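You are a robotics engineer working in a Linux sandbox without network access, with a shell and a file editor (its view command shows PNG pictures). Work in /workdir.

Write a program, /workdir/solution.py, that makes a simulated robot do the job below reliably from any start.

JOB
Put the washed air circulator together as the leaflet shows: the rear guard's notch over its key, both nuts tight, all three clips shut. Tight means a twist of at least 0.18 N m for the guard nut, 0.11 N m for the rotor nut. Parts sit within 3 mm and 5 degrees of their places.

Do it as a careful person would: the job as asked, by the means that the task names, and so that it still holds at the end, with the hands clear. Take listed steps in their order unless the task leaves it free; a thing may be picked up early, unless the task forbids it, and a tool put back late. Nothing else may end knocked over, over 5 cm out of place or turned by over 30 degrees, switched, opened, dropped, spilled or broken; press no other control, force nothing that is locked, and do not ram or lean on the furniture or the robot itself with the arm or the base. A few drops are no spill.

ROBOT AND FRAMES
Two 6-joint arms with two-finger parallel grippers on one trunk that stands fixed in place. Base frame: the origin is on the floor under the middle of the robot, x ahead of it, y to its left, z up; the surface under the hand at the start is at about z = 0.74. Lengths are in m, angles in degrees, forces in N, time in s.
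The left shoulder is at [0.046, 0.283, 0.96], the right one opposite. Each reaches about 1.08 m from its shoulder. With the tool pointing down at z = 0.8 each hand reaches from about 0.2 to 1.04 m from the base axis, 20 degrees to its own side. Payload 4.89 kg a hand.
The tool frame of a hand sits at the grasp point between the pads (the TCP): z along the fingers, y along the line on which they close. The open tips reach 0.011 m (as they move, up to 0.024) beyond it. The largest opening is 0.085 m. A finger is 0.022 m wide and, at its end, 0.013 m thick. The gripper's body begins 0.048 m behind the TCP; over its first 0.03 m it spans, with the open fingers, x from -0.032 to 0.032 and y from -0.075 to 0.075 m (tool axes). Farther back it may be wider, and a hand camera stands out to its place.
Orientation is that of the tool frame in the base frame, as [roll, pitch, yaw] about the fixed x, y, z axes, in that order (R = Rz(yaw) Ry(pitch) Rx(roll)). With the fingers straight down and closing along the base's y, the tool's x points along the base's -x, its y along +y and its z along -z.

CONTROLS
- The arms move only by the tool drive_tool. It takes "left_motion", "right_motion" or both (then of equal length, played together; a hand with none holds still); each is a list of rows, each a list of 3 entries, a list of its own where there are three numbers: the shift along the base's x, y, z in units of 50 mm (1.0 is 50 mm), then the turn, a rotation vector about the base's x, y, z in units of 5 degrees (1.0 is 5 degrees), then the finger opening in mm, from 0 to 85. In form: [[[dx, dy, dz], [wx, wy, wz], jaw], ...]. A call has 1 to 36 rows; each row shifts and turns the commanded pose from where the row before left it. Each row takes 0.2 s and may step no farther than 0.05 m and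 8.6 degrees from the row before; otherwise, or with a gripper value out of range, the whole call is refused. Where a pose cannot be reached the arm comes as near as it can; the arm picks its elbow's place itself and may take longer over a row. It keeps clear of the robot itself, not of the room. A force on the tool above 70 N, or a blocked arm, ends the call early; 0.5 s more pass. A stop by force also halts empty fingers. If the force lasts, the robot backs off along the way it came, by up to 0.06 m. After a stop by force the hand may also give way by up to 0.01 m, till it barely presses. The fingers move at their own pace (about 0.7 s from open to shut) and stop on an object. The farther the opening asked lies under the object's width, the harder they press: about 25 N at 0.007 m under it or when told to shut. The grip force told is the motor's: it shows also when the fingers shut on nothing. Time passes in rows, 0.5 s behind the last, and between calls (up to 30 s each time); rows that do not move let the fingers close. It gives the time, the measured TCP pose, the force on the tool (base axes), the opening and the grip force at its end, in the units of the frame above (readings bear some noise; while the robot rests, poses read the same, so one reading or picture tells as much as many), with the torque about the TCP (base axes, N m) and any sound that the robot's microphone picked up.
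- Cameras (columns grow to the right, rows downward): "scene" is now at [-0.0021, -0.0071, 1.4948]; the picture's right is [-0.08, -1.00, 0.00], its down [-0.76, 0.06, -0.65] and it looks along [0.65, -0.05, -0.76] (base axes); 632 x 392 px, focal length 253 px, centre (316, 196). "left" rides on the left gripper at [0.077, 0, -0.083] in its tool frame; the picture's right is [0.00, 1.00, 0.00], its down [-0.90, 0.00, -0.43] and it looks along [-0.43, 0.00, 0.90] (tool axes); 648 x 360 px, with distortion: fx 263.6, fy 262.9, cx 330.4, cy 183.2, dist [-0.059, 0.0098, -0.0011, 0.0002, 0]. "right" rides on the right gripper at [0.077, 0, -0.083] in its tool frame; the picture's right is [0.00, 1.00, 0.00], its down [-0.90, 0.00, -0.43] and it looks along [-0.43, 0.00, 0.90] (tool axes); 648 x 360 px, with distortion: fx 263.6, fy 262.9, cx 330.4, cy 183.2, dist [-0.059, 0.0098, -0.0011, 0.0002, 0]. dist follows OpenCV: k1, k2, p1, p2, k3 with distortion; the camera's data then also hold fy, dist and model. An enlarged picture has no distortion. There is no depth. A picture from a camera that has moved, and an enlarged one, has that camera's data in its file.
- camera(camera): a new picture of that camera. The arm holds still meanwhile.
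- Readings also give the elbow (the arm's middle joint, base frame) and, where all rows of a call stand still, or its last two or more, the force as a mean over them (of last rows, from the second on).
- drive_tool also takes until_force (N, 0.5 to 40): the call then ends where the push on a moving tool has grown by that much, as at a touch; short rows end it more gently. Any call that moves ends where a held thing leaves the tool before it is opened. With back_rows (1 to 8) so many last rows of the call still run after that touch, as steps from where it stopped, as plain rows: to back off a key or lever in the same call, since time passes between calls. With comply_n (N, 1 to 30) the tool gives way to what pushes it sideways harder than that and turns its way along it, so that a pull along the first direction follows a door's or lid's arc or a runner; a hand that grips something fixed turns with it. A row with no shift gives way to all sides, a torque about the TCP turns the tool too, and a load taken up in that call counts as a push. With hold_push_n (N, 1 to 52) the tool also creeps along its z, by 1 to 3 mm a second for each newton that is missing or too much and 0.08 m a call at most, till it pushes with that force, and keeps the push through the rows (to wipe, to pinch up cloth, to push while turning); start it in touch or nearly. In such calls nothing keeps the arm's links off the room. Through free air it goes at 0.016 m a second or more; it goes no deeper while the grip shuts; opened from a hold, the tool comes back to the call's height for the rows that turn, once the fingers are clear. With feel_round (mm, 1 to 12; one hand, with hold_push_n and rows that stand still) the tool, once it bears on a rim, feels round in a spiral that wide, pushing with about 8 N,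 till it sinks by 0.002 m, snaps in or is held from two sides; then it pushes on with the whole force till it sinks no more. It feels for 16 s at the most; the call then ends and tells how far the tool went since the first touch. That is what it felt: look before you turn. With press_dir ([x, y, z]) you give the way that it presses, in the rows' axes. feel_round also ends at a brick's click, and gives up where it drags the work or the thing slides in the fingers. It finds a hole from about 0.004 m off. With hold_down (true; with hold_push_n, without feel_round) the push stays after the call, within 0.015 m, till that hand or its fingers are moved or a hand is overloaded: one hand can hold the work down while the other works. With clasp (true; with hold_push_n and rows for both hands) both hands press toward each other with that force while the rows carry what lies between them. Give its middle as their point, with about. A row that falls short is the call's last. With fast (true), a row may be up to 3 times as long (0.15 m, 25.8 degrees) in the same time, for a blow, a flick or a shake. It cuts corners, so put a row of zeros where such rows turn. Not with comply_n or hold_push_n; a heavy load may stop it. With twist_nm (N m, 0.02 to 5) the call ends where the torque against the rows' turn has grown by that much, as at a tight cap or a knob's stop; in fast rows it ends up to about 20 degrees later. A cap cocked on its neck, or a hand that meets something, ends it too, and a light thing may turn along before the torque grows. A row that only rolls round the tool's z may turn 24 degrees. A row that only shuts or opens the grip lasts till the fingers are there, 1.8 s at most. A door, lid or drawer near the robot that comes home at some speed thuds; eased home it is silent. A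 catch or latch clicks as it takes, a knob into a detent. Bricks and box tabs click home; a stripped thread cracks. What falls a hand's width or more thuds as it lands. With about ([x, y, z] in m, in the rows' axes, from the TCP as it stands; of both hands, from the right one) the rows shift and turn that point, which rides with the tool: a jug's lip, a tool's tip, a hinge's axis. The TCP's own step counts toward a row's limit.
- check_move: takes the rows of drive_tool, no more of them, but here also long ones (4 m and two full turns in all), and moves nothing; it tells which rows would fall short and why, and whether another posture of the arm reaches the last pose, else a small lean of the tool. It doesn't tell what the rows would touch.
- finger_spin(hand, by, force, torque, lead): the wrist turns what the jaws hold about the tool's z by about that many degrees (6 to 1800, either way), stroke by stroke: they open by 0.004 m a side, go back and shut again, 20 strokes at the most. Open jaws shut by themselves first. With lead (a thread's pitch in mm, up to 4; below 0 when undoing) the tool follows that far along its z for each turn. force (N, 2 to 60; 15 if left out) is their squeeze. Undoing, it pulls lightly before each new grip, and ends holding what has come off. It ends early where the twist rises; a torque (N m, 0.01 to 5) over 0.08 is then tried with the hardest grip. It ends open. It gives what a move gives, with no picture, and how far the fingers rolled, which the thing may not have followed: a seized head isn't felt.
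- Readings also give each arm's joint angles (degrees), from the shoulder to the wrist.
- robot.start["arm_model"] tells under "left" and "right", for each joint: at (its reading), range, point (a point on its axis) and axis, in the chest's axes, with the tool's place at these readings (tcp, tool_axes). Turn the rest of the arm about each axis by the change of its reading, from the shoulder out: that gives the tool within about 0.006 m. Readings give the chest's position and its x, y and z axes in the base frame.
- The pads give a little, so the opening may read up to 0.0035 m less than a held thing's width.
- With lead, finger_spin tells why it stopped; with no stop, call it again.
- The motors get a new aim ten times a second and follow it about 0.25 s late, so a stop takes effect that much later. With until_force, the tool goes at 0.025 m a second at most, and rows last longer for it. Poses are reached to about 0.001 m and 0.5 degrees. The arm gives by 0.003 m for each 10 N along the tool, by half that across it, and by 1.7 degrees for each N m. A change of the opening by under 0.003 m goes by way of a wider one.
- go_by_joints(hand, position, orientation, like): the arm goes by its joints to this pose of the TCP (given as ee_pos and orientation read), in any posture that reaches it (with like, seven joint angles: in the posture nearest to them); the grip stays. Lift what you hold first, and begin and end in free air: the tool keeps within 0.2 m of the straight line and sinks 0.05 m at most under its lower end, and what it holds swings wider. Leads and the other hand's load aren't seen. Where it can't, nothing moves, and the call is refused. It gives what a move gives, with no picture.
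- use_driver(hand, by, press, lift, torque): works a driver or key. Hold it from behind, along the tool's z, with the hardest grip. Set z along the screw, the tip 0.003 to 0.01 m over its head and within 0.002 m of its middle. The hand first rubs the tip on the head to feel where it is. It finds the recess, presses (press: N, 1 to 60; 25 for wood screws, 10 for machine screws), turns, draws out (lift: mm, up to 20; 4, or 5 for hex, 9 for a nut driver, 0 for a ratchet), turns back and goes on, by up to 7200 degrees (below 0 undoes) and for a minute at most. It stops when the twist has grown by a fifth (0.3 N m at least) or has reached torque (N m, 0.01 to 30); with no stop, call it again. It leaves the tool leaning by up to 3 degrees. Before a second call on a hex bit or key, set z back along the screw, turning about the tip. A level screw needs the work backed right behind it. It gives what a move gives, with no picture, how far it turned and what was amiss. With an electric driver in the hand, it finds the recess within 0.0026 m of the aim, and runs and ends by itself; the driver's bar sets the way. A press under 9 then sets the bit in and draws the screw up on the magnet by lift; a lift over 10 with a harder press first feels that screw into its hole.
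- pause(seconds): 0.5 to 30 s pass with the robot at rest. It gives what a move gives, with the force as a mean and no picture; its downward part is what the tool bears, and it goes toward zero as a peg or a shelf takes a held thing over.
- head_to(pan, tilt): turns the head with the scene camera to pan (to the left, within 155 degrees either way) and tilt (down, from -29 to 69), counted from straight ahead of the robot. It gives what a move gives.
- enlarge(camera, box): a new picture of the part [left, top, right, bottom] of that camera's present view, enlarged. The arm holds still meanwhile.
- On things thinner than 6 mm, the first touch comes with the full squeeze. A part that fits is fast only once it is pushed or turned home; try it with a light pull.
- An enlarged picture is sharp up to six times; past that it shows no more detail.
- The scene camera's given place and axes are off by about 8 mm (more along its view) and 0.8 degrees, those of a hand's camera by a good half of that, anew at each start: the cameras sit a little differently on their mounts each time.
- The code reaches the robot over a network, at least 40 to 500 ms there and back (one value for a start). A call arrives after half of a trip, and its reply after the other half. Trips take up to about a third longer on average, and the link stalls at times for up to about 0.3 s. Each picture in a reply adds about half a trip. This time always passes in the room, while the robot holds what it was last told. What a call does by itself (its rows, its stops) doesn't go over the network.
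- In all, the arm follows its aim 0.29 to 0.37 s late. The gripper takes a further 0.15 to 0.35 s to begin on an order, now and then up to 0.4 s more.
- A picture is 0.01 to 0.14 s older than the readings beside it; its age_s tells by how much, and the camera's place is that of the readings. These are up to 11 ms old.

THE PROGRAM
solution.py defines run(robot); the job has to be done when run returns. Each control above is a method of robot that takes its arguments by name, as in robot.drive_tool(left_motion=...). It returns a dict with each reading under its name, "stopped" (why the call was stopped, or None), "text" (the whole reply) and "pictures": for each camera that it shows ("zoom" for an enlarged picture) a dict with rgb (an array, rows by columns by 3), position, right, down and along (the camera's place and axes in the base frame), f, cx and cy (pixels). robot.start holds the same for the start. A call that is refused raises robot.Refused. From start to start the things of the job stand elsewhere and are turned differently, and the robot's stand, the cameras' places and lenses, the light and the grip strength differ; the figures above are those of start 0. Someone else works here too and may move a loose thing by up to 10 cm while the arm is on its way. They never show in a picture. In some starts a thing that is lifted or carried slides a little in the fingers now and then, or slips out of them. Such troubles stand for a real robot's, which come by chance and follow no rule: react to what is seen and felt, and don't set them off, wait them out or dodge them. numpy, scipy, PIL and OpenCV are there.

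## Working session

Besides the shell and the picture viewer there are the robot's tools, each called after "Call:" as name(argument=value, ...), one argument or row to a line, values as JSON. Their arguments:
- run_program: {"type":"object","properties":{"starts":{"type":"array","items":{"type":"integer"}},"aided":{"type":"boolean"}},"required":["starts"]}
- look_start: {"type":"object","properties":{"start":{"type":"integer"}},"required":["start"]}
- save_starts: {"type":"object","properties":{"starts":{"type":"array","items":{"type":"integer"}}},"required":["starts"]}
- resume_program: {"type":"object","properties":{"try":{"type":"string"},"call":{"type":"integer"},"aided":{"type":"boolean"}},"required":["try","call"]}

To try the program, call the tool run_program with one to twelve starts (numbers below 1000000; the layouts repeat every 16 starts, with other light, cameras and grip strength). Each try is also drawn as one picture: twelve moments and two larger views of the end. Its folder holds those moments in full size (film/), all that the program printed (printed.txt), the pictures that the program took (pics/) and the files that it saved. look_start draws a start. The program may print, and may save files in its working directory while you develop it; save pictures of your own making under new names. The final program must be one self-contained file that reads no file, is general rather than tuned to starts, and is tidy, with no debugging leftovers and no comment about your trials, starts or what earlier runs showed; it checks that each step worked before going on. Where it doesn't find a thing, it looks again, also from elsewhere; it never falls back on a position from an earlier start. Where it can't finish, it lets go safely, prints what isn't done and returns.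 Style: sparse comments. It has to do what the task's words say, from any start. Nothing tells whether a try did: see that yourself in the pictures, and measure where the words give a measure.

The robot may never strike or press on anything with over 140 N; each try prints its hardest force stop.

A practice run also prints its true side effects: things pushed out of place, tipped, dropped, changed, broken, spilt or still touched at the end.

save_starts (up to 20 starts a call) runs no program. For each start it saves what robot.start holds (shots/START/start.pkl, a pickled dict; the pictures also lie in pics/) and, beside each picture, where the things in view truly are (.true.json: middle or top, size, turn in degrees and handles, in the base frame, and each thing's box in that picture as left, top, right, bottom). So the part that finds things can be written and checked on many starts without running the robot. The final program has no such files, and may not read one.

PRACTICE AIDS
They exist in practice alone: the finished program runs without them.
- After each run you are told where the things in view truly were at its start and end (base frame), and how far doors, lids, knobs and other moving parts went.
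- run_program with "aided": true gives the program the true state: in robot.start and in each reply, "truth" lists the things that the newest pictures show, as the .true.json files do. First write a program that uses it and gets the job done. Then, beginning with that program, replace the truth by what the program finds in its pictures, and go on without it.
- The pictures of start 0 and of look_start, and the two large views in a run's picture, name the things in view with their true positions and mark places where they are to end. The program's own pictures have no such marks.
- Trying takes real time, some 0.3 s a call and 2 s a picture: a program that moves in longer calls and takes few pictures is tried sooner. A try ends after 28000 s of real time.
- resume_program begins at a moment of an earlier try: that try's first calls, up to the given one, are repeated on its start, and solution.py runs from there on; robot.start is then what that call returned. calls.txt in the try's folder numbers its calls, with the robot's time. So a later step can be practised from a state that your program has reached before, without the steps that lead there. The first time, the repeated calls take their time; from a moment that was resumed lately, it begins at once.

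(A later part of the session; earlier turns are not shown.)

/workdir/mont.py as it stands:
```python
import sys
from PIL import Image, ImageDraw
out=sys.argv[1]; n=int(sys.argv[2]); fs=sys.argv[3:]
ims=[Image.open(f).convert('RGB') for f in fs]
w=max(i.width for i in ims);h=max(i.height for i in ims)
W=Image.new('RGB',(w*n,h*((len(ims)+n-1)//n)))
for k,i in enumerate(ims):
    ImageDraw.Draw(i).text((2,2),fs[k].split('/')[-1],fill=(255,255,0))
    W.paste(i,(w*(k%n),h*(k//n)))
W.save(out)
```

```bash
cd /workdir; cat src/d_parts.py
```

```text
# ---------------------------------------------------------------- the things on the table

GUARD_SEAT = 0.105
SHAFT_TOP = 0.169
OVERTURN = np.diag([1.0, -1.0, -1.0])
CLIP_TURNS = (0, 120, 240)
CLIP_HINGE = np.array([0.096, 0.0, 0.036])
CLIP_SHAPE = [box_corners((-0.001, 0.0235), (-0.0075, 0.0075), (-0.002, 0.001)),
              box_corners((0.013, 0.0155), (-0.0075, 0.0075), (0.0, 0.009))]
BLADE = np.array([(18.1, -32.0, 3.6), (24.6, -41.7, 3.3), (36.5, -50.3, 3.7), (51.4, -48.2, 4.8), (64.9, -34.5, 6.7),
                  (70.3, -21.5, 8.9), (73.2, -6.9, 11.1), (69.7, 10.2, 13.7), (59.8, 17.4, 14.6),
                  (46.1, 13.9, 14.8), (27.3, 5.0, 14.9)]) / 1000


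def sector(radii, bearings, z):
    r, a = grid(radii, bearings)
    return r[:, None] * radial(a) + z * UP


def thrice(points):
    return np.vstack([points @ spin(t).T for t in CLIP_TURNS])


class Thing:
    """A thing's pose (the middle of its underside) and its shape as upright cylinders (x, y, radius, low, high)."""
    name = ""
    solids = ()
    edges = ()
    template = ()
    marks = ()
    proof = ()
    least_share = 0.0

    def __init__(self):
        self.p, self.R = None, np.eye(3)
        self.in_hand = None
        self.blocked = []
        solids = np.array(self.solids)
        self.radius, self.height = (norm(solids[:, :2]) + solids[:, 2]).max(), solids[:, 4].max()

    @property
    def yaw(self):
        return yaw_of(self.R)

    @contextlib.contextmanager
    def imagined_at(self, p, R):
        kept, self.p, self.R = (self.p, self.R), p, R
        try:
            yield
        finally:
            self.p, self.R = kept

    def distance(self, points):
        q = ((points - self.p) @ self.R)[..., None, :]
        solids = np.array(self.solids)
        side = norm(q[..., :2] - solids[:, :2]) - solids[:, 2]
        above = np.maximum(solids[:, 3] - q[..., 2], q[..., 2] - solids[:, 4])
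        outside = np.hypot(np.maximum(side, 0), np.maximum(above, 0))
        return (outside + np.minimum(np.maximum(side, above), 0)).min(-1)

    def hulls(self, margin=0.0):
        out = radial(np.arange(0, 360, 20.0))
        return [self.p + np.vstack([(x, y, z) + (r + margin) * out for z in (low, high)]) @ self.R.T
                for x, y, r, low, high in self.solids]

    def balls_in_hand(self):
        p, R = self.in_hand
        balls = []
        for x, y, r, low, high in self.solids:
            size = min(r, (high - low) / 2)
            rim = (r - size) * radial(np.arange(0, 360, 24.0 if r > 0.04 else 90.0)) + (x, y, (low + high) / 2)
            balls.append(np.c_[p + rim @ R.T, np.full(len(rim), size)])
        return np.vstack(balls)

    def outline(self, margin=0.008):
        return np.vstack(self.hulls(margin) + [h + margin * UP for h in self.hulls()])

    def merit(self, shares):
        """How well the outlines that tell this thing from others were found; 1 is enough."""
        shares = shares[:len(self.proof)]
        return shares @ self.proof if shares.min() >= self.least_share else 0.0

    def find_turn(self, views, swing=180.0):
        """Turns the model, by swing at most, to where its marks show best."""
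        if not self.marks:
            return
        turns = spin(np.arange(-swing, swing + 0.1, 1.5))
        total = 0
        for weight, layer, points in self.marks:
            places = self.p + points @ (self.R @ turns).swapaxes(1, 2)
            values = np.hstack([view.seen(layer, places) for view in views])
            seen = np.maximum(np.isfinite(values).sum(1), 0.3 * values.shape[1])
            total = total + weight * np.nansum(values, 1) / seen
        self.R = self.R @ turns[ndimage.gaussian_filter1d(total, 1.5).argmax()]

    def gauge(self, view, play, doubt, frame=np.eye(3), pivot=None, swing=15.0):
        """Refines the pose from a close view; False, with the pose unchanged, if the thing isn't there.

        play gives how far the thing may have shifted along the frame's axes and turned about them at the pivot.
        """
        p, R = self.p, self.R
        pivot = p if pivot is None else pivot
        steps = [0.001] * 3 + [0.0015 / self.radius] * 3
        moves = grid(*[step * np.arange(-round(x / step), round(x / step) + 1) for x, step in zip(play, steps)]).T
        turns = turn(moves[:, 3:] @ frame.T)
        swept = sweep([view], self.edges, p, R, pivot + moves[:, :3] @ frame.T + turns @ (p - pivot), turns @ R)
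        for (self.p, self.R), reach in ((swept, 0.004), ((p, R), 0.016)):
            self.find_turn([view], swing)
            self.p, self.R, shares, _ = fit([view], self.edges, self.p, self.R, doubt, reach, frame=frame)
            if self.merit(shares) >= 1:
                return True
        self.p, self.R = p, R
        return False


class Part(Thing):
    """A thing to be mounted. Heights are those of its underside above the table."""
    width = grip_low = entry = rest = seat = 0.0
    home = first_seen = gripped_with = None
    turns = TURNS
    tilts = (15, 30)
    fan_doubt = LOOSE
    hold_play = (0.006, 0, 0.01, 0, 0.25, 0)
    hold_doubt = np.array([0.005, 0.001, 0.005, 0.01, 0.05, 0.05])

    @property
    def is_small(self):
        return self.radius < 0.03

    @property
    def jaw(self):
        return 1000 * self.width + 18

    def standing(self, place, R):
        """The pose in which the part, so turned, touches the table over this place."""
        with self.imagined_at(place, R):
            return place + (TABLE - self.outline(0.0)[:, 2].min()) * UP, R

    def grips(self):
        """Tool poses in the part's frame, and how much each is disliked."""
        lean, yaw = grid(range(0, 51, 5), (0, 180))
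        R = tool_axes(yaw, lean, 0.0)
        shift, angle = np.minimum(0.0004 * lean, 0.006), np.radians(lean)
        tip = np.c_[shift * np.cos(angle), 0 * lean, self.grip_low + 0.011 * np.sin(angle)]
        return tip - fingertip(self.width) * R[..., 2], R, lean

    def seek(self, views):
        """Fits the part, which may lie askew, about its present place; False if it isn't there."""
        own = self.template[0][1].mean(0)
        shifts = grid(*[np.arange(-0.015, 0.016, 0.003)] * 3).T

        def fitted(p, R, reach):
            with self.imagined_at(p, R):
                self.find_turn(views)
                p, R, shares, _ = fit(views, self.edges, p, self.R, LOOSE, reach, frame=self.R)
            sunk = p[2] + min(0.0, self.height * R[2, 2]) < TABLE - 0.008
            return 0.0 if sunk else self.merit(shares), p, R

        fits = []
        for tilt, way in [(0, 0), *itertools.product(self.tilts, range(0, 360, 45))]:
            R = turn(np.radians(tilt) * radial(way))
            p = self.p + own - R @ own
            if self.is_small:
                p = sweep(views, self.edges, p, R, p + shifts, np.tile(R, (len(shifts), 1, 1)), 0.0012)[0]
            fits.append(fitted(p, R, 0.004 if self.is_small else 0.016))
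        merit, p, R = fitted(*max(fits, key=lambda found: found[0])[1:], 0.004)
        if merit > 0.8:
            self.p, self.R = p, R
        return merit > 0.8


class Motor(Thing):
    """Its x axis points to the key."""
    name = "motor"
    solids = [(0, 0, 0.075, 0, 0.02), (0, 0, 0.05, 0, 0.106), (0, 0, 0.014, 0.106, SHAFT_TOP)]
    boss = [(0.0139, 0.1061), (0.0135, 0.1227)]
    edges = [ring([(0.0739, 0.002), (0.075, 0.0132)], "green"), ring(boss, "not green"),
             ring([(0.007, 0.128)], "light", samples=36, reach=0.002)]
    proof = (1.0, 1.0)
    key = strip([(0.0148, -0.0026, 0.1055), (0.019, -0.0026, 0.1055), (0.019, 0.0026, 0.1055),
                 (0.0148, 0.0026, 0.1055)], "red", spacing=0.0008, thick=0.002, reach=0.003)
    template = [("teal", disc(0, 0.07, 0.012), 0, 1), ("teal", disc(0.02, 0.036, 0.105), 0, 1),
                ("not teal", disc(0.085, 0.11, 0.0), 0, 1)]
    spot = np.array([0.0, 0.0, 0.16])
    keyed_at = None

    def find_key(self, views):
        turns = spin(np.arange(0.0, 360.0, 1.5))
        places = self.p + sector((0.0155, 0.017, 0.0185), (-7, -3.5, 0, 3.5, 7), 0.1065) @ turns.swapaxes(1, 2)
        R = turns[sum(np.nansum(view.seen("orange", places), 1) for view in views).argmax()]
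        facing = [v for v in views if abs(wrap(bearing(v.position - self.p) - yaw_of(R))) < 115]
        if not facing:
            return False
        _, R, shares, _ = fit(facing, [self.key], self.p, R, ON_TABLE * [0.005, 0.005, 1, 1, 1, 1], 0.003)
        if shares[0] > 0.4:
            self.R, self.keyed_at = R, self.p
        return shares[0] > 0.4

    def knows_key(self):
        """Whether the motor still stands where its key was measured."""
        return norm(self.p - self.keyed_at) < 0.004


class RearGuard(Part):
    """Its x axis points to the notch and to one clip."""
    name = "rear guard"
    solids = [(0, 0, 0.092, 0.014, 0.042), (0, 0, 0.066, 0, 0.014)]
    solids += [(-0.096, y, 0.017, 0.031, 0.04) for y in (-0.01, 0.01)]
    solids += [(*0.107 * radial(t)[:2], 0.016, 0.032, 0.048) for t in CLIP_TURNS]
    rim = [ring([(0.0913, 0.0343), (0.0918, 0.0423)], "light"),
           ring([(0.0861, 0.0355), (0.0856, 0.0391), (0.089, 0.042)], "light", inner=True, reach=0.003, weight=0.5)]
    plate = [ring([(0.0392, 0.0025), (0.0398, 0.0039)], "light"),
             ring([(0.0166, 0.002), (0.0145, 0.0038)], "light", inner=True, samples=48, reach=0.004)]
    clips = [strip([(a, y, 0.0355), (b, y, 0.0355)], "shade", CLIP_TURNS, 0.0012, 0.0025, reach=0.004)
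             for a, b, y in ((0.101, 0.11, -0.0075), (0.11, 0.101, 0.0075))]
    edges = rim + plate + clips
    template = [("white", disc(0.018, 0.038, 0.003), 0, 0.9), ("white", disc(0.084, 0.092, 0.04), 0.1, 0.5),
                ("not white", disc(0.048, 0.075, 0.02), 0, 0.8), ("plain", disc(0.1, 0.115, 0.02), 0.1, 0.7)]
    marks = [(2, "dark", thrice(sector((0.1, 0.103, 0.108, 0.114), (-3, 0, 3), 0.038))),
             (-2, "dark", thrice(sector((0.1, 0.103, 0.108, 0.114), (-10, -8, 8, 10), 0.038))),
             (1, "teal", sector((0.104, 0.106, 0.108), np.arange(172, 189, 2), 0.035)),
             (-1, "teal", sector((0.097, 0.1, 0.114, 0.117), np.arange(174, 187, 2), 0.035)),
             (-1, "white", sector((0.0165, 0.018), (-6, 0, 6), 0.002))]
    on_motor = [("white", disc(0.084, 0.092, 0.146), 0, 0.5), ("teal", disc(0.05, 0.07, 0.012), 0, 0.5),
                ("not white", disc(0.1, 0.115, 0.146), 0.1, 0.8)]
    spot = np.array([0.01, 0.0, 0.21])
    proof = (1.2, 0.5)
    width, entry, rest, seat = 0.0065, 0.125, GUARD_SEAT, GUARD_SEAT
    turns = TURNS[:1]
    flats = np.array([[0.028, 0.0, 0.004]])
    hold_play = (0, 0, 0.004, 0.3, 0.12, 0)
    hold_doubt = LOOSE

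    def grips(self):
        """The rim is pinched between the clips and the handle, with the fingers along the basket's wall."""
        at, flip = grid([a for a in range(0, 360, 6) if abs(wrap(a, 120)) >= 24 and abs(a - 180) >= 30], (90, -90))
        R = tool_axes(at + flip, 18.0, at + 180)
        return 0.088 * radial(at) + 0.0385 * UP - 0.006 * R[..., 2], R, 0.2 * (60 - abs(wrap(at, 120)))

    def follow_clips(self, view, swing):
        self.find_turn([view], swing)
        self.R = fit([view], self.clips, self.p, self.R, ON_TABLE * [0.005, 0.005, 1, 1, 1, 1], 0.003)[1]

    def clip_swing(self, views, angle):
        """How far the clip at this angle is swung up, by its dark silhouette: 0 is open, 90 is shut."""
        def match(swing):
            hulls = [self.p + (CLIP_HINGE + piece @ turn([0, np.radians(swing), 0])) @ (self.R @ spin(angle)).T
                     for piece in CLIP_SHAPE]
            return sum((v.covered(hulls) * (v.layer("dark") - 0.5) * v.layer("open")).sum() / v.focal[0] ** 2
                       for v in views)

        return max(range(0, 91, 10), key=match)

    def is_hooked(self, view, angle):
        """Whether the dark hook of this clip lies over the front guard's light flange."""
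        hook, beside = (view.seen("light", self.p + sector((0.0885, 0.089), np.add(angle, turns), 0.049) @ self.R.T)
                        for turns in ((-2, -1, 0, 1, 2), (-10, -9, -8, 8, 9, 10)))
        if np.isnan(hook).mean() > 0.5 or np.isnan(beside).all():
            raise Trouble("a clip is hidden")
        return np.nanmedian(hook) < 0.7 * np.nanmedian(beside)


class Nut(Part):
    spot = np.array([0.0, 0.0, 0.1])
    tilts = (25, 60, 90)
    fan_doubt = LEVEL

    def grips(self):
        """From the top and, for a nut that has tumbled, from the side or the underside."""
        lean, yaw = grid((70, 90), (0, 180))
        R = tool_axes(yaw, lean, 0.0)
        aside = self.height / 2 * UP + (0.006 - fingertip(self.width)) * R[..., 2], R, lean
        p, R, dislike = map(np.concatenate, zip(super().grips(), aside))
        return np.r_[p, p @ OVERTURN + self.height * UP], np.r_[R, OVERTURN @ R], np.r_[dislike, dislike]

    def overturn(self):
        self.p, self.R = self.p + self.height * self.R[:, 2], self.R @ OVERTURN


class GuardNut(Nut):
    """Its two faces look alike, but the thread takes only one way up."""
    name = "guard nut"
    solids = [(0, 0, 0.0235, 0, 0.015)]
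    edges = [ring([(0.0227, 0.015)], "shade", either_way=True),
             ring([(0.01455, 0.015)], "shade", inner=True, either_way=True),
             ring([(0.0231, 0.0), (0.0229, 0.015)], "shade", weight=0.5)]
    template = [("dark", disc(0, 0.021, 0.008), 0, 0.8), ("not dark", disc(0.032, 0.045, 0.0), 0, 1),
                ("plain", disc(0.032, 0.05, 0.0), 0, 0.9)]
    proof = (0.7, 1.0)
    width, grip_low = 0.045, 0.0045
    flats = np.array([[0.0, 0.0, 0.015]])
    pitch, twist = 1.5, 0.18
    hold_play = (0.006, 0, 0.01, 0, 0, 0)
    entry, rest, seat = 0.125, 0.1165, 0.1085

    def gauge(self, view, *args, **kwargs):
        from_below = dot(view.position - self.p, self.R[:, 2]) < 0
        if from_below:
            self.overturn()
        found = super().gauge(view, *args, **kwargs)
        if from_below:
            self.overturn()
        return found

    def seek(self, views):
        axis = self.R[:, 2]
        found = super().seek(views)
        if dot(axis, self.R[:, 2]) < 0:
            self.overturn()
        return found


class Rotor(Part):
    name = "rotor"
    solids = [(0, 0, 0.073, 0, 0.016), (0, 0, 0.018, 0, 0.028)]
    edges = [strip(BLADE, "red", CLIP_TURNS),
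             ring([(0.0044, 0.028)], "light", inner=True, samples=24, reach=0.003, weight=2)]
    template = [("orange", disc(0, 0.022, 0.018), 0, 0.9), ("orange", disc(0.035, 0.068, 0.01), 0, 0.5),
                ("not orange", disc(0.08, 0.1, 0.01), 0, 1), ("plain", disc(0.08, 0.1, 0.0), 0.2, 0.8)]
    marks = [(1, "orange", thrice(sector((0.035, 0.05, 0.06), np.arange(-52, 13, 4), 0.01))),
             (-1, "orange", thrice(sector((0.035, 0.05, 0.06), np.arange(22, 57, 4), 0.01)))]
    spot = np.array([0.0, 0.0, 0.12])
    proof = (1.8,)
    width, grip_low = 0.0352, 0.017
    flats = np.vstack([thrice(sector((0.055,), (-30, -15, 0), 0.008)), (0, 0, 0.028)])
    entry, rest, seat = SHAFT_TOP, 0.128, 0.128


class RotorNut(Nut):
    name = "rotor nut"
    solids = [(0, 0, 0.0145, 0, 0.021)]
    edges = [ring([(0.014, 0.0003), (0.0138, 0.0171), (0.0116, 0.0206)], "cream")]
    template = [("white", disc(0, 0.012, 0.016), 0, 0.7), ("not white", disc(0.022, 0.034, 0.016), 0, 1),
                ("plain", disc(0.025, 0.042, 0.0), 0, 0.9)]
    proof = (1.5,)
    width, grip_low = 0.0275, 0.006
    flats = np.array([[0.0, 0.0, 0.021]])
    pitch, twist = 1.25, 0.11
    hold_play = (0, 0, 0.006, 0, 0, 0)
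    hold_doubt = np.array([0.0003, 0.001, 0.005, 1e-4, 1e-4, 0.05])
    entry, rest, seat = SHAFT_TOP, 0.1638, 0.156
    bore = ring([(0.0042, 0.021)], "light", inner=True, samples=24, either_way=True)

    def gauge(self, view, *args, **kwargs):
        found = super().gauge(view, *args, **kwargs)
        if found and not self.in_hand and tilt_of(self.R) < 8:
            if trace(view, self.bore, self.p, self.R, 0.002)[3].sum() > 16:
                self.overturn()
        return found


class FrontGuard(Part):
    name = "front guard"
    solids = [(0, 0, 0.092, 0, 0.022), (0, 0, 0.078, 0.02, 0.044), (0, 0, 0.022, 0.044, 0.059)]
    edges = [ring([(0.0904, 0.005), (0.0917, 0.0111)], "light", reach=0.004),
             ring([(0.0219, 0.0443), (0.0216, 0.0562), (0.0194, 0.059)], "green")]
    template = [("teal", disc(0, 0.018, 0.056), 0, 0.8), ("not teal", disc(0.032, 0.06, 0.05), 0, 1),
                ("white", disc(0.082, 0.091, 0.012), 0.1, 0.5), ("not white", disc(0.1, 0.115, 0.01), 0.1, 0.8)]
    spot = np.array([0.005, 0.0, 0.16])
    proof, least_share = (1.2, 1.2), 0.2
    width, grip_low = 0.0424, 0.047
    flats = sector((0.0912,), range(0, 360, 15), 0.011)
    entry, rest, seat = 0.147, 0.1413, 0.1413


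class Hazard(Thing):
    """The space in which a part that fell on the fan may be lying."""
    solids = [(0, 0, 0.15, 0, 0.25)]


def on_board(across, up):
    """Points of the leaflet's leaning face."""
    x, v = grid(across, up)
    return np.c_[x, 0.505 * v, 0.863 * v]


class Leaflet(Thing):
    """Its origin is the middle of its lower front edge; y points to its back."""
    name = "leaflet"
    solids = [(0, 0.1, 0.235, 0, 0.265)]
    home = None
    corners = np.vstack([box_corners((-0.21, 0.21), (0, 0.193), (0,)),
                         box_corners((-0.21, 0.21), (0.155, 0.193), (0.265,))])
    edges = [strip(on_board((-0.21, 0.21), (0.002,)), "light", spacing=0.01),
             strip(on_board((0.21,), (0.002, 0.3)), "light", spacing=0.01),
             strip(on_board((-0.21,), (0.3, 0.002)), "light", spacing=0.01)]
    across = np.arange(-0.2, 0.201, 0.02)
    template = [("white", on_board(across, (0.012,)), 0, 0.7),
                ("white", on_board(across, (0.135,)), 0.2, 0.6),
                ("plain", box_corners(across, (-0.015, -0.03), (0,)), 0, 0.8),
                ("not white", box_corners((-0.235, -0.25), (0, 0.015), (0.01,)), 0.2, 1),
                ("not white", box_corners((0.235, 0.25), (0, 0.015), (0.01,)), 0.2, 1),
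                ("teal", on_board((-0.17, -0.157, -0.144), (0.166,)), 0.2, 0.6),
                ("teal", on_board((0.03, 0.045, 0.06), (0.038,)), 0.2, 0.6)]

    def distance(self, points):
        x, y, z = np.moveaxis((points - self.p) @ self.R, -1, 0)
        section = np.max([0.505 * z - 0.863 * y, -y, y - 0.193, z - 0.265], 0)
        end = abs(x) - 0.21
        return np.hypot(np.maximum(section, 0), np.maximum(end, 0)) + np.minimum(np.maximum(section, end), 0)

    def hulls(self, margin=0.0):
        grown = self.corners + margin * np.sign(self.corners - [0, 0.1, 0]) * [1, 0.3, 1]
        return [self.p + grown @ self.R.T]

    def locate(self, views):
        chart = Chart(views, cell=0.01)
        score, yaw = max((chart.score(self.template, yaw).max(), yaw) for yaw in range(0, 360, 4))
        if score < 0.12:
            return False
        _, p = chart.peaks(chart.score(self.template, yaw), 1)[0]
        self.p, self.R = fit(views, self.edges, p, spin(yaw), reach=0.016, finest=0.004)[:2]
        return True

    def grips(self):
        """Tool poses that pinch the middle of the top edge."""
        R = self.R @ tool_axes(np.array([0.0, 180.0]), 30.0, -90.0)
        return np.tile(self.p + self.R @ [0.0, 0.147, 0.252], (2, 1)), R


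class Room:
    """The table and what is known to stand on it."""

    def __init__(self):
        self.things = []
        self.borders = None

    def mark_table(self, points):
        """The table is known to reach at least as far as these points."""
        self.borders = ConvexHull(np.array(points)[:, :2]).equations

    def overhang(self, points):
        return np.maximum((points[..., :2] @ self.borders[:, :2].T + self.borders[:, 2]).max(-1), 0)

    def placed(self, skip=()):
        return [t for t in self.things if t.p is not None and t.in_hand is None and t not in skip]

    def clearance(self, centres, radii, skip=(), table=True):
        distance = centres[..., 2] - TABLE if table else np.ones(centres.shape[:-1])
        for thing in self.placed(skip):
            distance = np.minimum(distance, thing.distance(centres))
        return (distance - radii).min(-1)

    def blockers(self, eyes, target):
        """How many things lie between each eye and the target, other than those at the target itself."""
        points = target + (eyes - target)[:, None] * np.linspace(0.1, 1, 19)[:, None]
        return sum(t.distance(points).min(1) < 0.012 for t in self.placed() if t.distance(target) > 0.012)


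def table_colour(views, centre):
    """The commonest colour on the table round this point."""
    pixels = []
    for view in views:
        uv = view.project(centre + disc(0.09, 0.15, -centre[2] + TABLE)[::5])
        column, row = uv[view.sample("open", uv) > 0.99].astype(int).T
        pixels.append(view.rgb[row, column])
    pixels = np.vstack(pixels).astype(float)
    colour = np.median(pixels, 0)
    for _ in range(4):
        colour = np.median(pixels[norm(pixels / colour - 1) <= np.percentile(norm(pixels / colour - 1), 60)], 0)
    return colour.astype(np.float32)
```

```bash
cd /workdir/runs/067_start1855/pics; python3 ../../../mont.py /tmp/m1.png 3 372_zoom.png 374_zoom.png 376_zoom.png 378_left.png 381_zoom.png 383_zoom.png 385_left.png 387_left.png 395_zoom.png 397_zoom.png 403_zoom.png 405_zoom.png; python3 -c "
from PIL import Image
i=Image.open('/tmp/m1.png');print(i.size);i.thumbnail((1900,1900));i.save('/tmp/m1.png')"
```

```text
(1944, 1440)
```

View /tmp/m1.png

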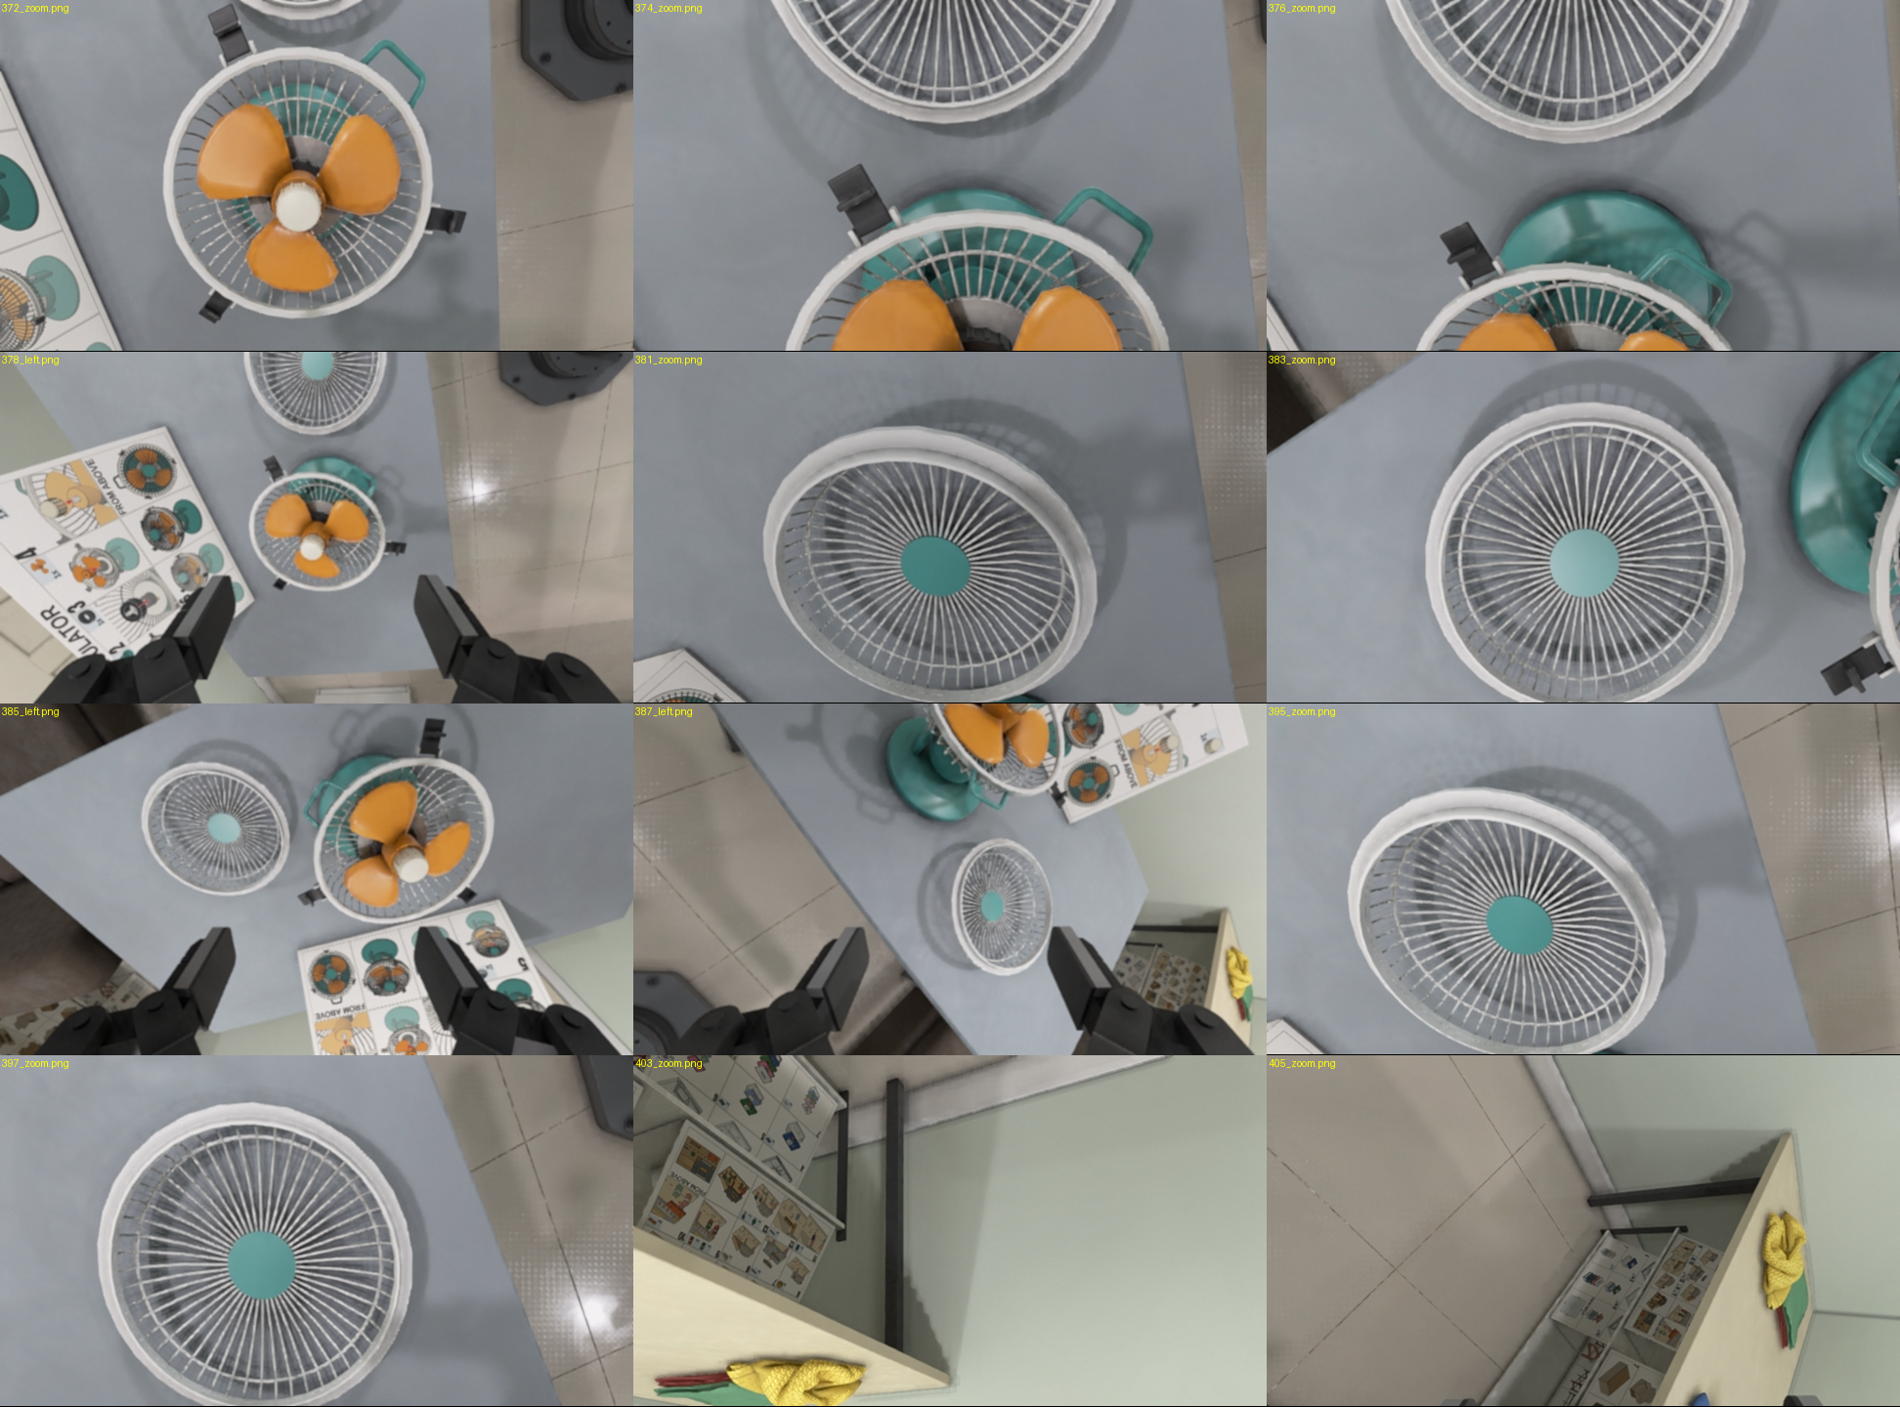

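```bash
cd /workdir; cat src/b_vision.py
```

```text
# ---------------------------------------------------------------- cameras

def ramp(value, low, high):
    return np.clip((value - low) / (high - low), 0, 1)


def box_corners(xs, ys, zs):
    return grid(xs, ys, zs).T


def finger_hulls(gap):
    """Convex pieces of both fingers in the tool frame."""
    tip, h = fingertip(gap), gap / 2
    knuckle = box_corners((-0.014, 0.014), (h + 0.002, h + 0.024), (tip - 0.056, tip - 0.04))
    hulls = [box_corners((-0.0115, 0.0115), (h - 0.0005, h + 0.008), (tip - 0.04, tip + 0.0005)),
             box_corners((-0.008, 0.008), (h, h + 0.014), (tip - 0.045, tip - 0.003)),
             np.vstack([knuckle, box_corners((-0.02, 0.02), (0.008, 0.03), (-0.075,))]),
             box_corners((-0.008, 0.008), (h + 0.01, h + 0.04), (tip - 0.06, tip - 0.04)),
             box_corners((-0.012, 0.012), (0.045, 0.08), (-0.075, -0.04))]
    return hulls + [hull * [1, -1, 1] for hull in hulls]


class Camera:
    """A hand's camera, with the correction of its mount and the colour in which it sees the table."""

    def __init__(self, arm, picture):
        self.arm, self.first = arm, picture
        self.fix = np.zeros(6)
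        self.grey = None
        axes = Rotation.from_matrix(np.array([picture[k] for k in ("right", "down", "along")]).T).as_matrix()
        self.mount_p = arm.R.T @ (picture["position"] - arm.p)
        self.mount_R = arm.R.T @ axes

    def shoot(self):
        name = self.arm.name
        return View(self, self.arm.robot.camera(camera=name)["pictures"][name])

    def enlarge(self, points):
        """An enlarged picture that holds these points."""
        arm = self.arm
        axes = arm.R @ self.mount_R
        here = dict(self.first, position=arm.p + arm.R @ self.mount_p,
                    right=axes[:, 0], down=axes[:, 1], along=axes[:, 2])
        uv = View(self, here).project(points)
        size = np.array(self.first["rgb"].shape[1::-1])
        low = np.clip(uv.min(0), 0, size - 40)
        high = np.clip(uv.max(0), low + 40, size)
        box = [int(v) for v in (*low, *high)]
        return View(self, arm.robot.enlarge(camera=arm.name, box=box)["pictures"]["zoom"])


class View:
    """One picture with the place it was taken from."""

    def __init__(self, camera, picture):
        self.camera, self.rgb, self.gap = camera, np.asarray(picture["rgb"]), camera.arm.gap
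        self.axes = Rotation.from_matrix(np.array([picture[k] for k in ("right", "down", "along")]).T).as_matrix()
        self.position = np.array(picture["position"], float)
        self.tool_R = self.axes @ camera.mount_R.T
        self.tool_p = self.position - self.tool_R @ camera.mount_p
        self.focal = np.array([picture["f"], picture.get("fy", picture["f"])])
        self.centre = np.array([picture["cx"], picture["cy"]]) - 0.5
        self.dist = picture.get("dist")
        self.layers = {}

    def pose(self, fix=None):
        fix = self.camera.fix if fix is None else fix
        return self.position + self.axes @ fix[:3], self.axes @ turn(fix[3:])

    def project(self, points, fix=None):
        position, axes = self.pose(fix)
        q = (points - position) @ axes
        n = q[..., :2] / np.maximum(q[..., 2:], 0.005)
        if self.dist is not None:
            k1, k2, p1, p2, k3 = self.dist
            x, y = n[..., 0], n[..., 1]
            r = np.minimum(x * x + y * y, 3.0)
            n = n * (1 + r * (k1 + r * (k2 + r * k3)))[..., None]
            n = n + (r < 3.0)[..., None] * np.stack([2 * p1 * x * y + p2 * (r + 2 * x * x),
                                                     p1 * (r + 2 * y * y) + 2 * p2 * x * y], -1)
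        return self.centre + self.focal * n

    def covered(self, hulls):
        """Mask of the pixels that these convex bodies hide."""
        mask = np.zeros(self.rgb.shape[:2], np.uint8)
        position, axes = self.pose()
        for hull in hulls:
            ends = hull[:, None] + (hull[None] - hull[:, None]) * np.linspace(0, 0.5, 4)[:, None, None, None]
            points = ends.reshape(-1, 3) if len(hull) <= 16 else hull
            points = points[(points - position) @ axes[:, 2] > 0.01]
            if len(points) > 2:
                uv = np.clip(self.project(points), -5000, 5000).astype(np.int32)
                cv2.fillConvexPoly(mask, cv2.convexHull(uv), 1)
        return mask

    def hide(self, hulls):
        self.layers["open"] = self.layer("open") * (1 - self.covered(hulls))
        return self

    def layer(self, name):
        if name not in self.layers:
            self.layers[name] = self._layer(name).astype(np.float32)
        return self.layers[name]

    def _layer(self, name):
        if name == "open":
            return 1 - self.covered([self.tool_p + h @ self.tool_R.T for h in finger_hulls(self.gap)])
        if name == "colour":
            grey = self.camera.grey
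            return cv2.GaussianBlur(self.rgb.astype(np.float32), (0, 0), 0.6) / grey
        if name.startswith("not "):
            return 1 - self.layer(name[4:])
        red, green, blue = self.layer("colour").transpose(2, 0, 1)
        light = (red + green + blue) / 3
        if name == "light":
            return light
        if name == "shade":
            return np.log(light + 0.1) * -0.7
        if name == "green":
            return green - red
        if name == "red":
            return (red - blue) / (light + 0.3)
        if name == "cream":
            return 3 * np.minimum(self.layer("red"), 0.3 - self.layer("red")).clip(-0.1, 0.12) + 0.4 * light
        cool, warm = (green - red) / (light + 0.1), (red - blue) / (light + 0.1)
        if name == "teal":
            return ramp(cool, 0.12, 0.25)
        if name == "orange":
            return ramp(warm, 0.35, 0.55)
        if name == "white":
            return ramp(light, 1.08, 1.3) * ramp(warm, 0.45, 0.3) * ramp(cool, 0.25, 0.12)
        if name == "dark":
            return ramp(light, 0.85, 0.55) * ramp(np.hypot(cool, warm), 0.25, 0.15)
        return ramp(np.hypot(cool, warm), 0.13, 0.07) * ramp(light, 0.45, 0.6) * ramp(light, 1.45, 1.25)

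    def sample(self, image, uv):
        """Values at these pixels; NaN outside the picture."""
        if isinstance(image, str):
            image = self.layer(image)
        flat = uv.reshape(-1, 2)
        values = ndimage.map_coordinates(image, [flat[:, 1], flat[:, 0]], order=1, cval=np.nan)
        return values.reshape(uv.shape[:-1])

    def seen(self, name, points):
        """Values of a layer at these points; NaN where the fingers or the frame hide them."""
        uv = self.project(points)
        return np.where(self.sample("open", uv) > 0.99, self.sample(name, uv), np.nan)


# ---------------------------------------------------------------- searching the table

def disc(inner, outer, z):
    points = grid(*[np.arange(-outer, outer + 1e-6, max(outer / 40, 0.001))] * 2, [z]).T
    reach = norm(points[:, :2])
    return points[(reach >= inner) & (reach <= outer)]


class Chart:
    """What several views show together on level planes over the table."""

    def __init__(self, views, hidden=(), cell=0.004, level=TABLE, witnesses=1):
        self.views, self.cell, self.level, self.witnesses = views, cell, level, witnesses
        xs, ys = np.arange(0.16, 1.44, cell), np.arange(-0.8, 0.8, cell)
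        self.xy = np.stack(np.meshgrid(xs, ys, indexing="ij"), -1)
        self.open = [v.layer("open") * (1 - v.covered(hidden)) for v in views]
        self.planes, self.maps = {}, {}

    def plane(self, name, z):
        """The mean of a layer on the plane z above the level, and where some view sees that plane."""
        z = round(z, 3)
        if z not in self.maps:
            points = np.dstack([self.xy, np.full(self.xy.shape[:2], self.level + z)])
            uvs = [v.project(points).astype(np.float32) for v in self.views]
            weights = [cv2.remap(free, uv, None, cv2.INTER_LINEAR) for free, uv in zip(self.open, uvs)]
            self.maps[z] = uvs, weights
        if (name, z) not in self.planes:
            uvs, weights = self.maps[z]
            total = sum(w * cv2.remap(v.layer(name), uv, None, cv2.INTER_LINEAR)
                        for v, uv, w in zip(self.views, uvs, weights))
            cover = sum(weights)
            self.planes[name, z] = total / np.maximum(cover, self.witnesses), np.minimum(cover, 1)
        return self.planes[name, z]

    def score(self, template, yaw=0.0):
        """For each place, how well the template's patches (layer, points, floor, full) show there."""
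        score = 1.0
        for name, points, floor, full in template:
            cells = np.round((points @ spin(yaw).T)[:, :2] / self.cell).astype(int)
            half = abs(cells).max()
            kernel = np.zeros((2 * half + 1,) * 2, np.float32)
            np.add.at(kernel, tuple((cells + half).T), 1 / len(cells))
            value, cover = (cv2.filter2D(m, -1, kernel, borderType=cv2.BORDER_CONSTANT)
                            for m in self.plane(name, points[0, 2]))
            score = score * (floor + (1 - floor) * np.clip(value / np.maximum(cover, 0.5) / full, 0, 1))
        return score

    def peaks(self, score, count=3, apart=0.04):
        """The best places as (score, point)."""
        score, found = cv2.GaussianBlur(score, (0, 0), 1), []
        for _ in range(count):
            cell = np.unravel_index(score.argmax(), score.shape)
            near = norm(self.xy - self.xy[cell]) < apart
            top = near & (score >= 0.9 * score[cell])
            found.append((score[cell], np.append(self.xy[top].mean(0), self.level)))
            score[near] = 0
        return found


# ---------------------------------------------------------------- fitting outlines

class Edge:
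    """An outline of a part. Of each sample's alternatives the outermost shows; the layer falls across it."""

    def __init__(self, points, outward, layer, reach=1.0, weight=1.0, either_way=False):
        self.points, self.outward = points, outward
        self.along, self.round = np.cross(UP, outward), True
        self.layer, self.reach, self.weight, self.either_way = layer, reach, weight, either_way


def ring(profile, layer, inner=False, samples=72, **kwargs):
    out = radial(np.arange(samples) * 360.0 / samples)
    points = np.stack([r * out + z * UP for r, z in profile], 1)
    return Edge(points, -out if inner else out, layer, **kwargs)


def strip(corners, layer, turns=(0,), spacing=0.003, thick=0.0, **kwargs):
    """Straight edges through corners that run anticlockwise round the part, repeated at these turns."""
    corners, points, along = np.array(corners, float), [], []
    for a, b in zip(corners, corners[1:]):
        n = max(1, round(norm(b - a) / spacing))
        points.append(a + np.outer((np.arange(n) + 0.5) / n, b - a))
        along.append(np.tile(unit(b - a), (n, 1)))
    points, along = (np.vstack([np.vstack(v) @ spin(t).T for t in turns]) for v in (points, along))
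    edge = Edge(np.stack([points, points + thick * UP], 1), unit(np.cross(along, UP)), layer, **kwargs)
    edge.along, edge.round = along, False
    return edge


def silhouette(view, edge, p, R, fix=None):
    """The edge's samples as the view shows them: model points, pixels, normals and pixels per metre."""
    points = p + edge.points @ R.T
    uv = view.project(points, fix)
    along = unit(view.project(points[:, 0] + 1e-4 * edge.along @ R.T, fix) - uv[:, 0])
    normal = along[:, ::-1] * [1, -1]
    normal *= np.sign(dot(view.project(points[:, 0] + 1e-4 * edge.outward @ R.T, fix) - uv[:, 0], normal))[:, None]
    index = np.arange(len(uv)), dot(uv, normal[:, None]).argmax(1)
    scale = view.focal[0] / np.maximum((points[index] - view.position) @ view.axes[:, 2], 0.02)
    return edge.points[index], uv[index], normal, scale


def sweep(views, edges, p, R, places, axes, blur=0.0005):
    """Of these poses near (p, R), the one at which the outlines show best."""
    total = np.zeros(len(places))
    for view, edge in itertools.product(views, edges):
        own, _, normal, scale = silhouette(view, edge, p, R)
        sigma = max(1.0, blur * np.median(scale))
        smooth = cv2.GaussianBlur(view.layer(edge.layer), (0, 0), sigma)
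        smooth[cv2.erode(view.layer("open"), np.ones((5, 5))) < 1] = np.nan
        uv = view.project(places[:, None] + own @ axes.swapaxes(-1, -2))
        fall = view.sample(smooth, uv - sigma * normal) - view.sample(smooth, uv + sigma * normal)
        fall = np.nan_to_num(abs(fall) if edge.either_way else fall)
        total += edge.weight * np.tanh(fall / 0.12).sum(1)
    best = total.argmax()
    return places[best], axes[best]


def trace(view, edge, p, R, reach, fix=None):
    """Seeks the edge near its expected place: model points, found pixels, normals per metre, and found flags."""
    own, uv, normal, scale = silhouette(view, edge, p, R, fix)
    along = normal[:, ::-1] * [1, -1]
    span = max(2.5, min(reach, edge.reach) * np.median(scale))
    blur = max(1.0, span / 8)
    offsets = np.arange(-span - 2 * blur, span + 2 * blur, 0.5)
    line = uv[:, None] + normal[:, None] * offsets[:, None]
    values = sum(view.sample(edge.layer, line + s * along[:, None]) for s in (-1.5, 0, 1.5)) / 3
    values[~(view.sample("open", line) > 0.99)] = np.nan
    fall = -ndimage.gaussian_filter1d(values, 2 * blur, axis=1, order=1, truncate=2.0) * 5 * blur
    visible = ~np.isnan(fall[:, len(offsets) // 2])
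    fall = np.nan_to_num(abs(fall) if edge.either_way else fall, nan=9.0)
    peak = (fall[:, 1:-1] >= fall[:, :-2]) & (fall[:, 1:-1] >= fall[:, 2:]) & (fall[:, 1:-1] < 9)
    rank = np.where(peak & (abs(offsets[1:-1]) <= span), fall[:, 1:-1] * (1 - 0.4 * (offsets[1:-1] / span) ** 2), 0)
    i, j = np.arange(len(uv)), rank.argmax(1) + 1
    before, top, after = fall[i, j - 1], fall[i, j], fall[i, j + 1]
    shift = offsets[j] + 0.25 * (before - after) / np.minimum(before - 2 * top + after, -1e-9)
    found = rank.max(1) > 0.05
    return own[visible], (uv + normal * shift[:, None])[visible], (normal / scale[:, None])[visible], found[visible]


ON_TABLE = np.array([0.02, 0.02, 1e-5, 1e-4, 1e-4, 0.3])
LEVEL = np.array([0.01, 0.01, 0.01, 1e-4, 1e-4, 0.3])
LOOSE = np.array([0.01, 0.01, 0.01, 0.2, 0.2, 0.3])
MOUNT_DOUBT = np.array([0.004, 0.004, 0.006, 0.008, 0.008, 0.008])


def fit(views, edges, p, R, doubt=ON_TABLE, reach=0.008, finest=0.0012, frame=np.eye(3), calibrate=False):
    """Fits a part's pose, and on request the camera's mount, to its outlines.

    Returns the pose, the share of each edge that was found where expected, and the mount's correction.
    """
    x = np.zeros(12)
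    x[6:] = views[0].camera.fix
    spread = np.r_[doubt, MOUNT_DOUBT]
    free = np.arange(12 if calibrate else 6)

    def state(x, edge=None):
        turning = x[3:6] * [1, 1, not (edge and edge.round)]
        return p + frame @ x[:3], turn(frame @ turning) @ R, x[6:] if calibrate else None

    def miss_of(x, view, edge, own, uv, normal, _):
        q, A, fix = state(x, edge)
        return dot(view.project(q + own @ A.T, fix) - uv, normal)

    def misses(x, traces):
        return [miss_of(x, *traced) for traced in traces]

    for window in [w for w in (0.016, 0.008, 0.008, 0.004, 0.003, 0.002, 0.0012, 0.0012) if finest <= w <= reach]:
        traces = [(v, e, *trace(v, e, *state(x, e)[:2], window, state(x)[2])) for v in views for e in edges]
        weight = np.concatenate([e.weight * found * (1.0 if window <= e.reach else 0.1)
                                 for _, e, _, _, _, found in traces])
        for _ in range(4):
            miss = np.concatenate(misses(x, traces))
            slope = np.stack([(np.concatenate(misses(x + 1e-6 * np.eye(12)[k], traces)) - miss) / 1e-6
                              for k in free], 1)
            w = weight / (1 + (miss / (0.25 * window)) ** 2) / 0.001 ** 2
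            normal = slope.T @ (w[:, None] * slope) + np.diag(spread[free] ** -2.0)
            x[free] -= np.linalg.solve(normal, slope.T @ (w * miss) + x[free] / spread[free] ** 2)
    hits = [(t[1], t[5] & (abs(m) < 0.0007)) for t, m in zip(traces, misses(x, traces))]
    shares = [sum(h.sum() for f, h in hits if f is e) / max(sum(len(h) for f, h in hits if f is e), 12) for e in edges]
    return *state(x)[:2], np.array(shares), x[6:]
```

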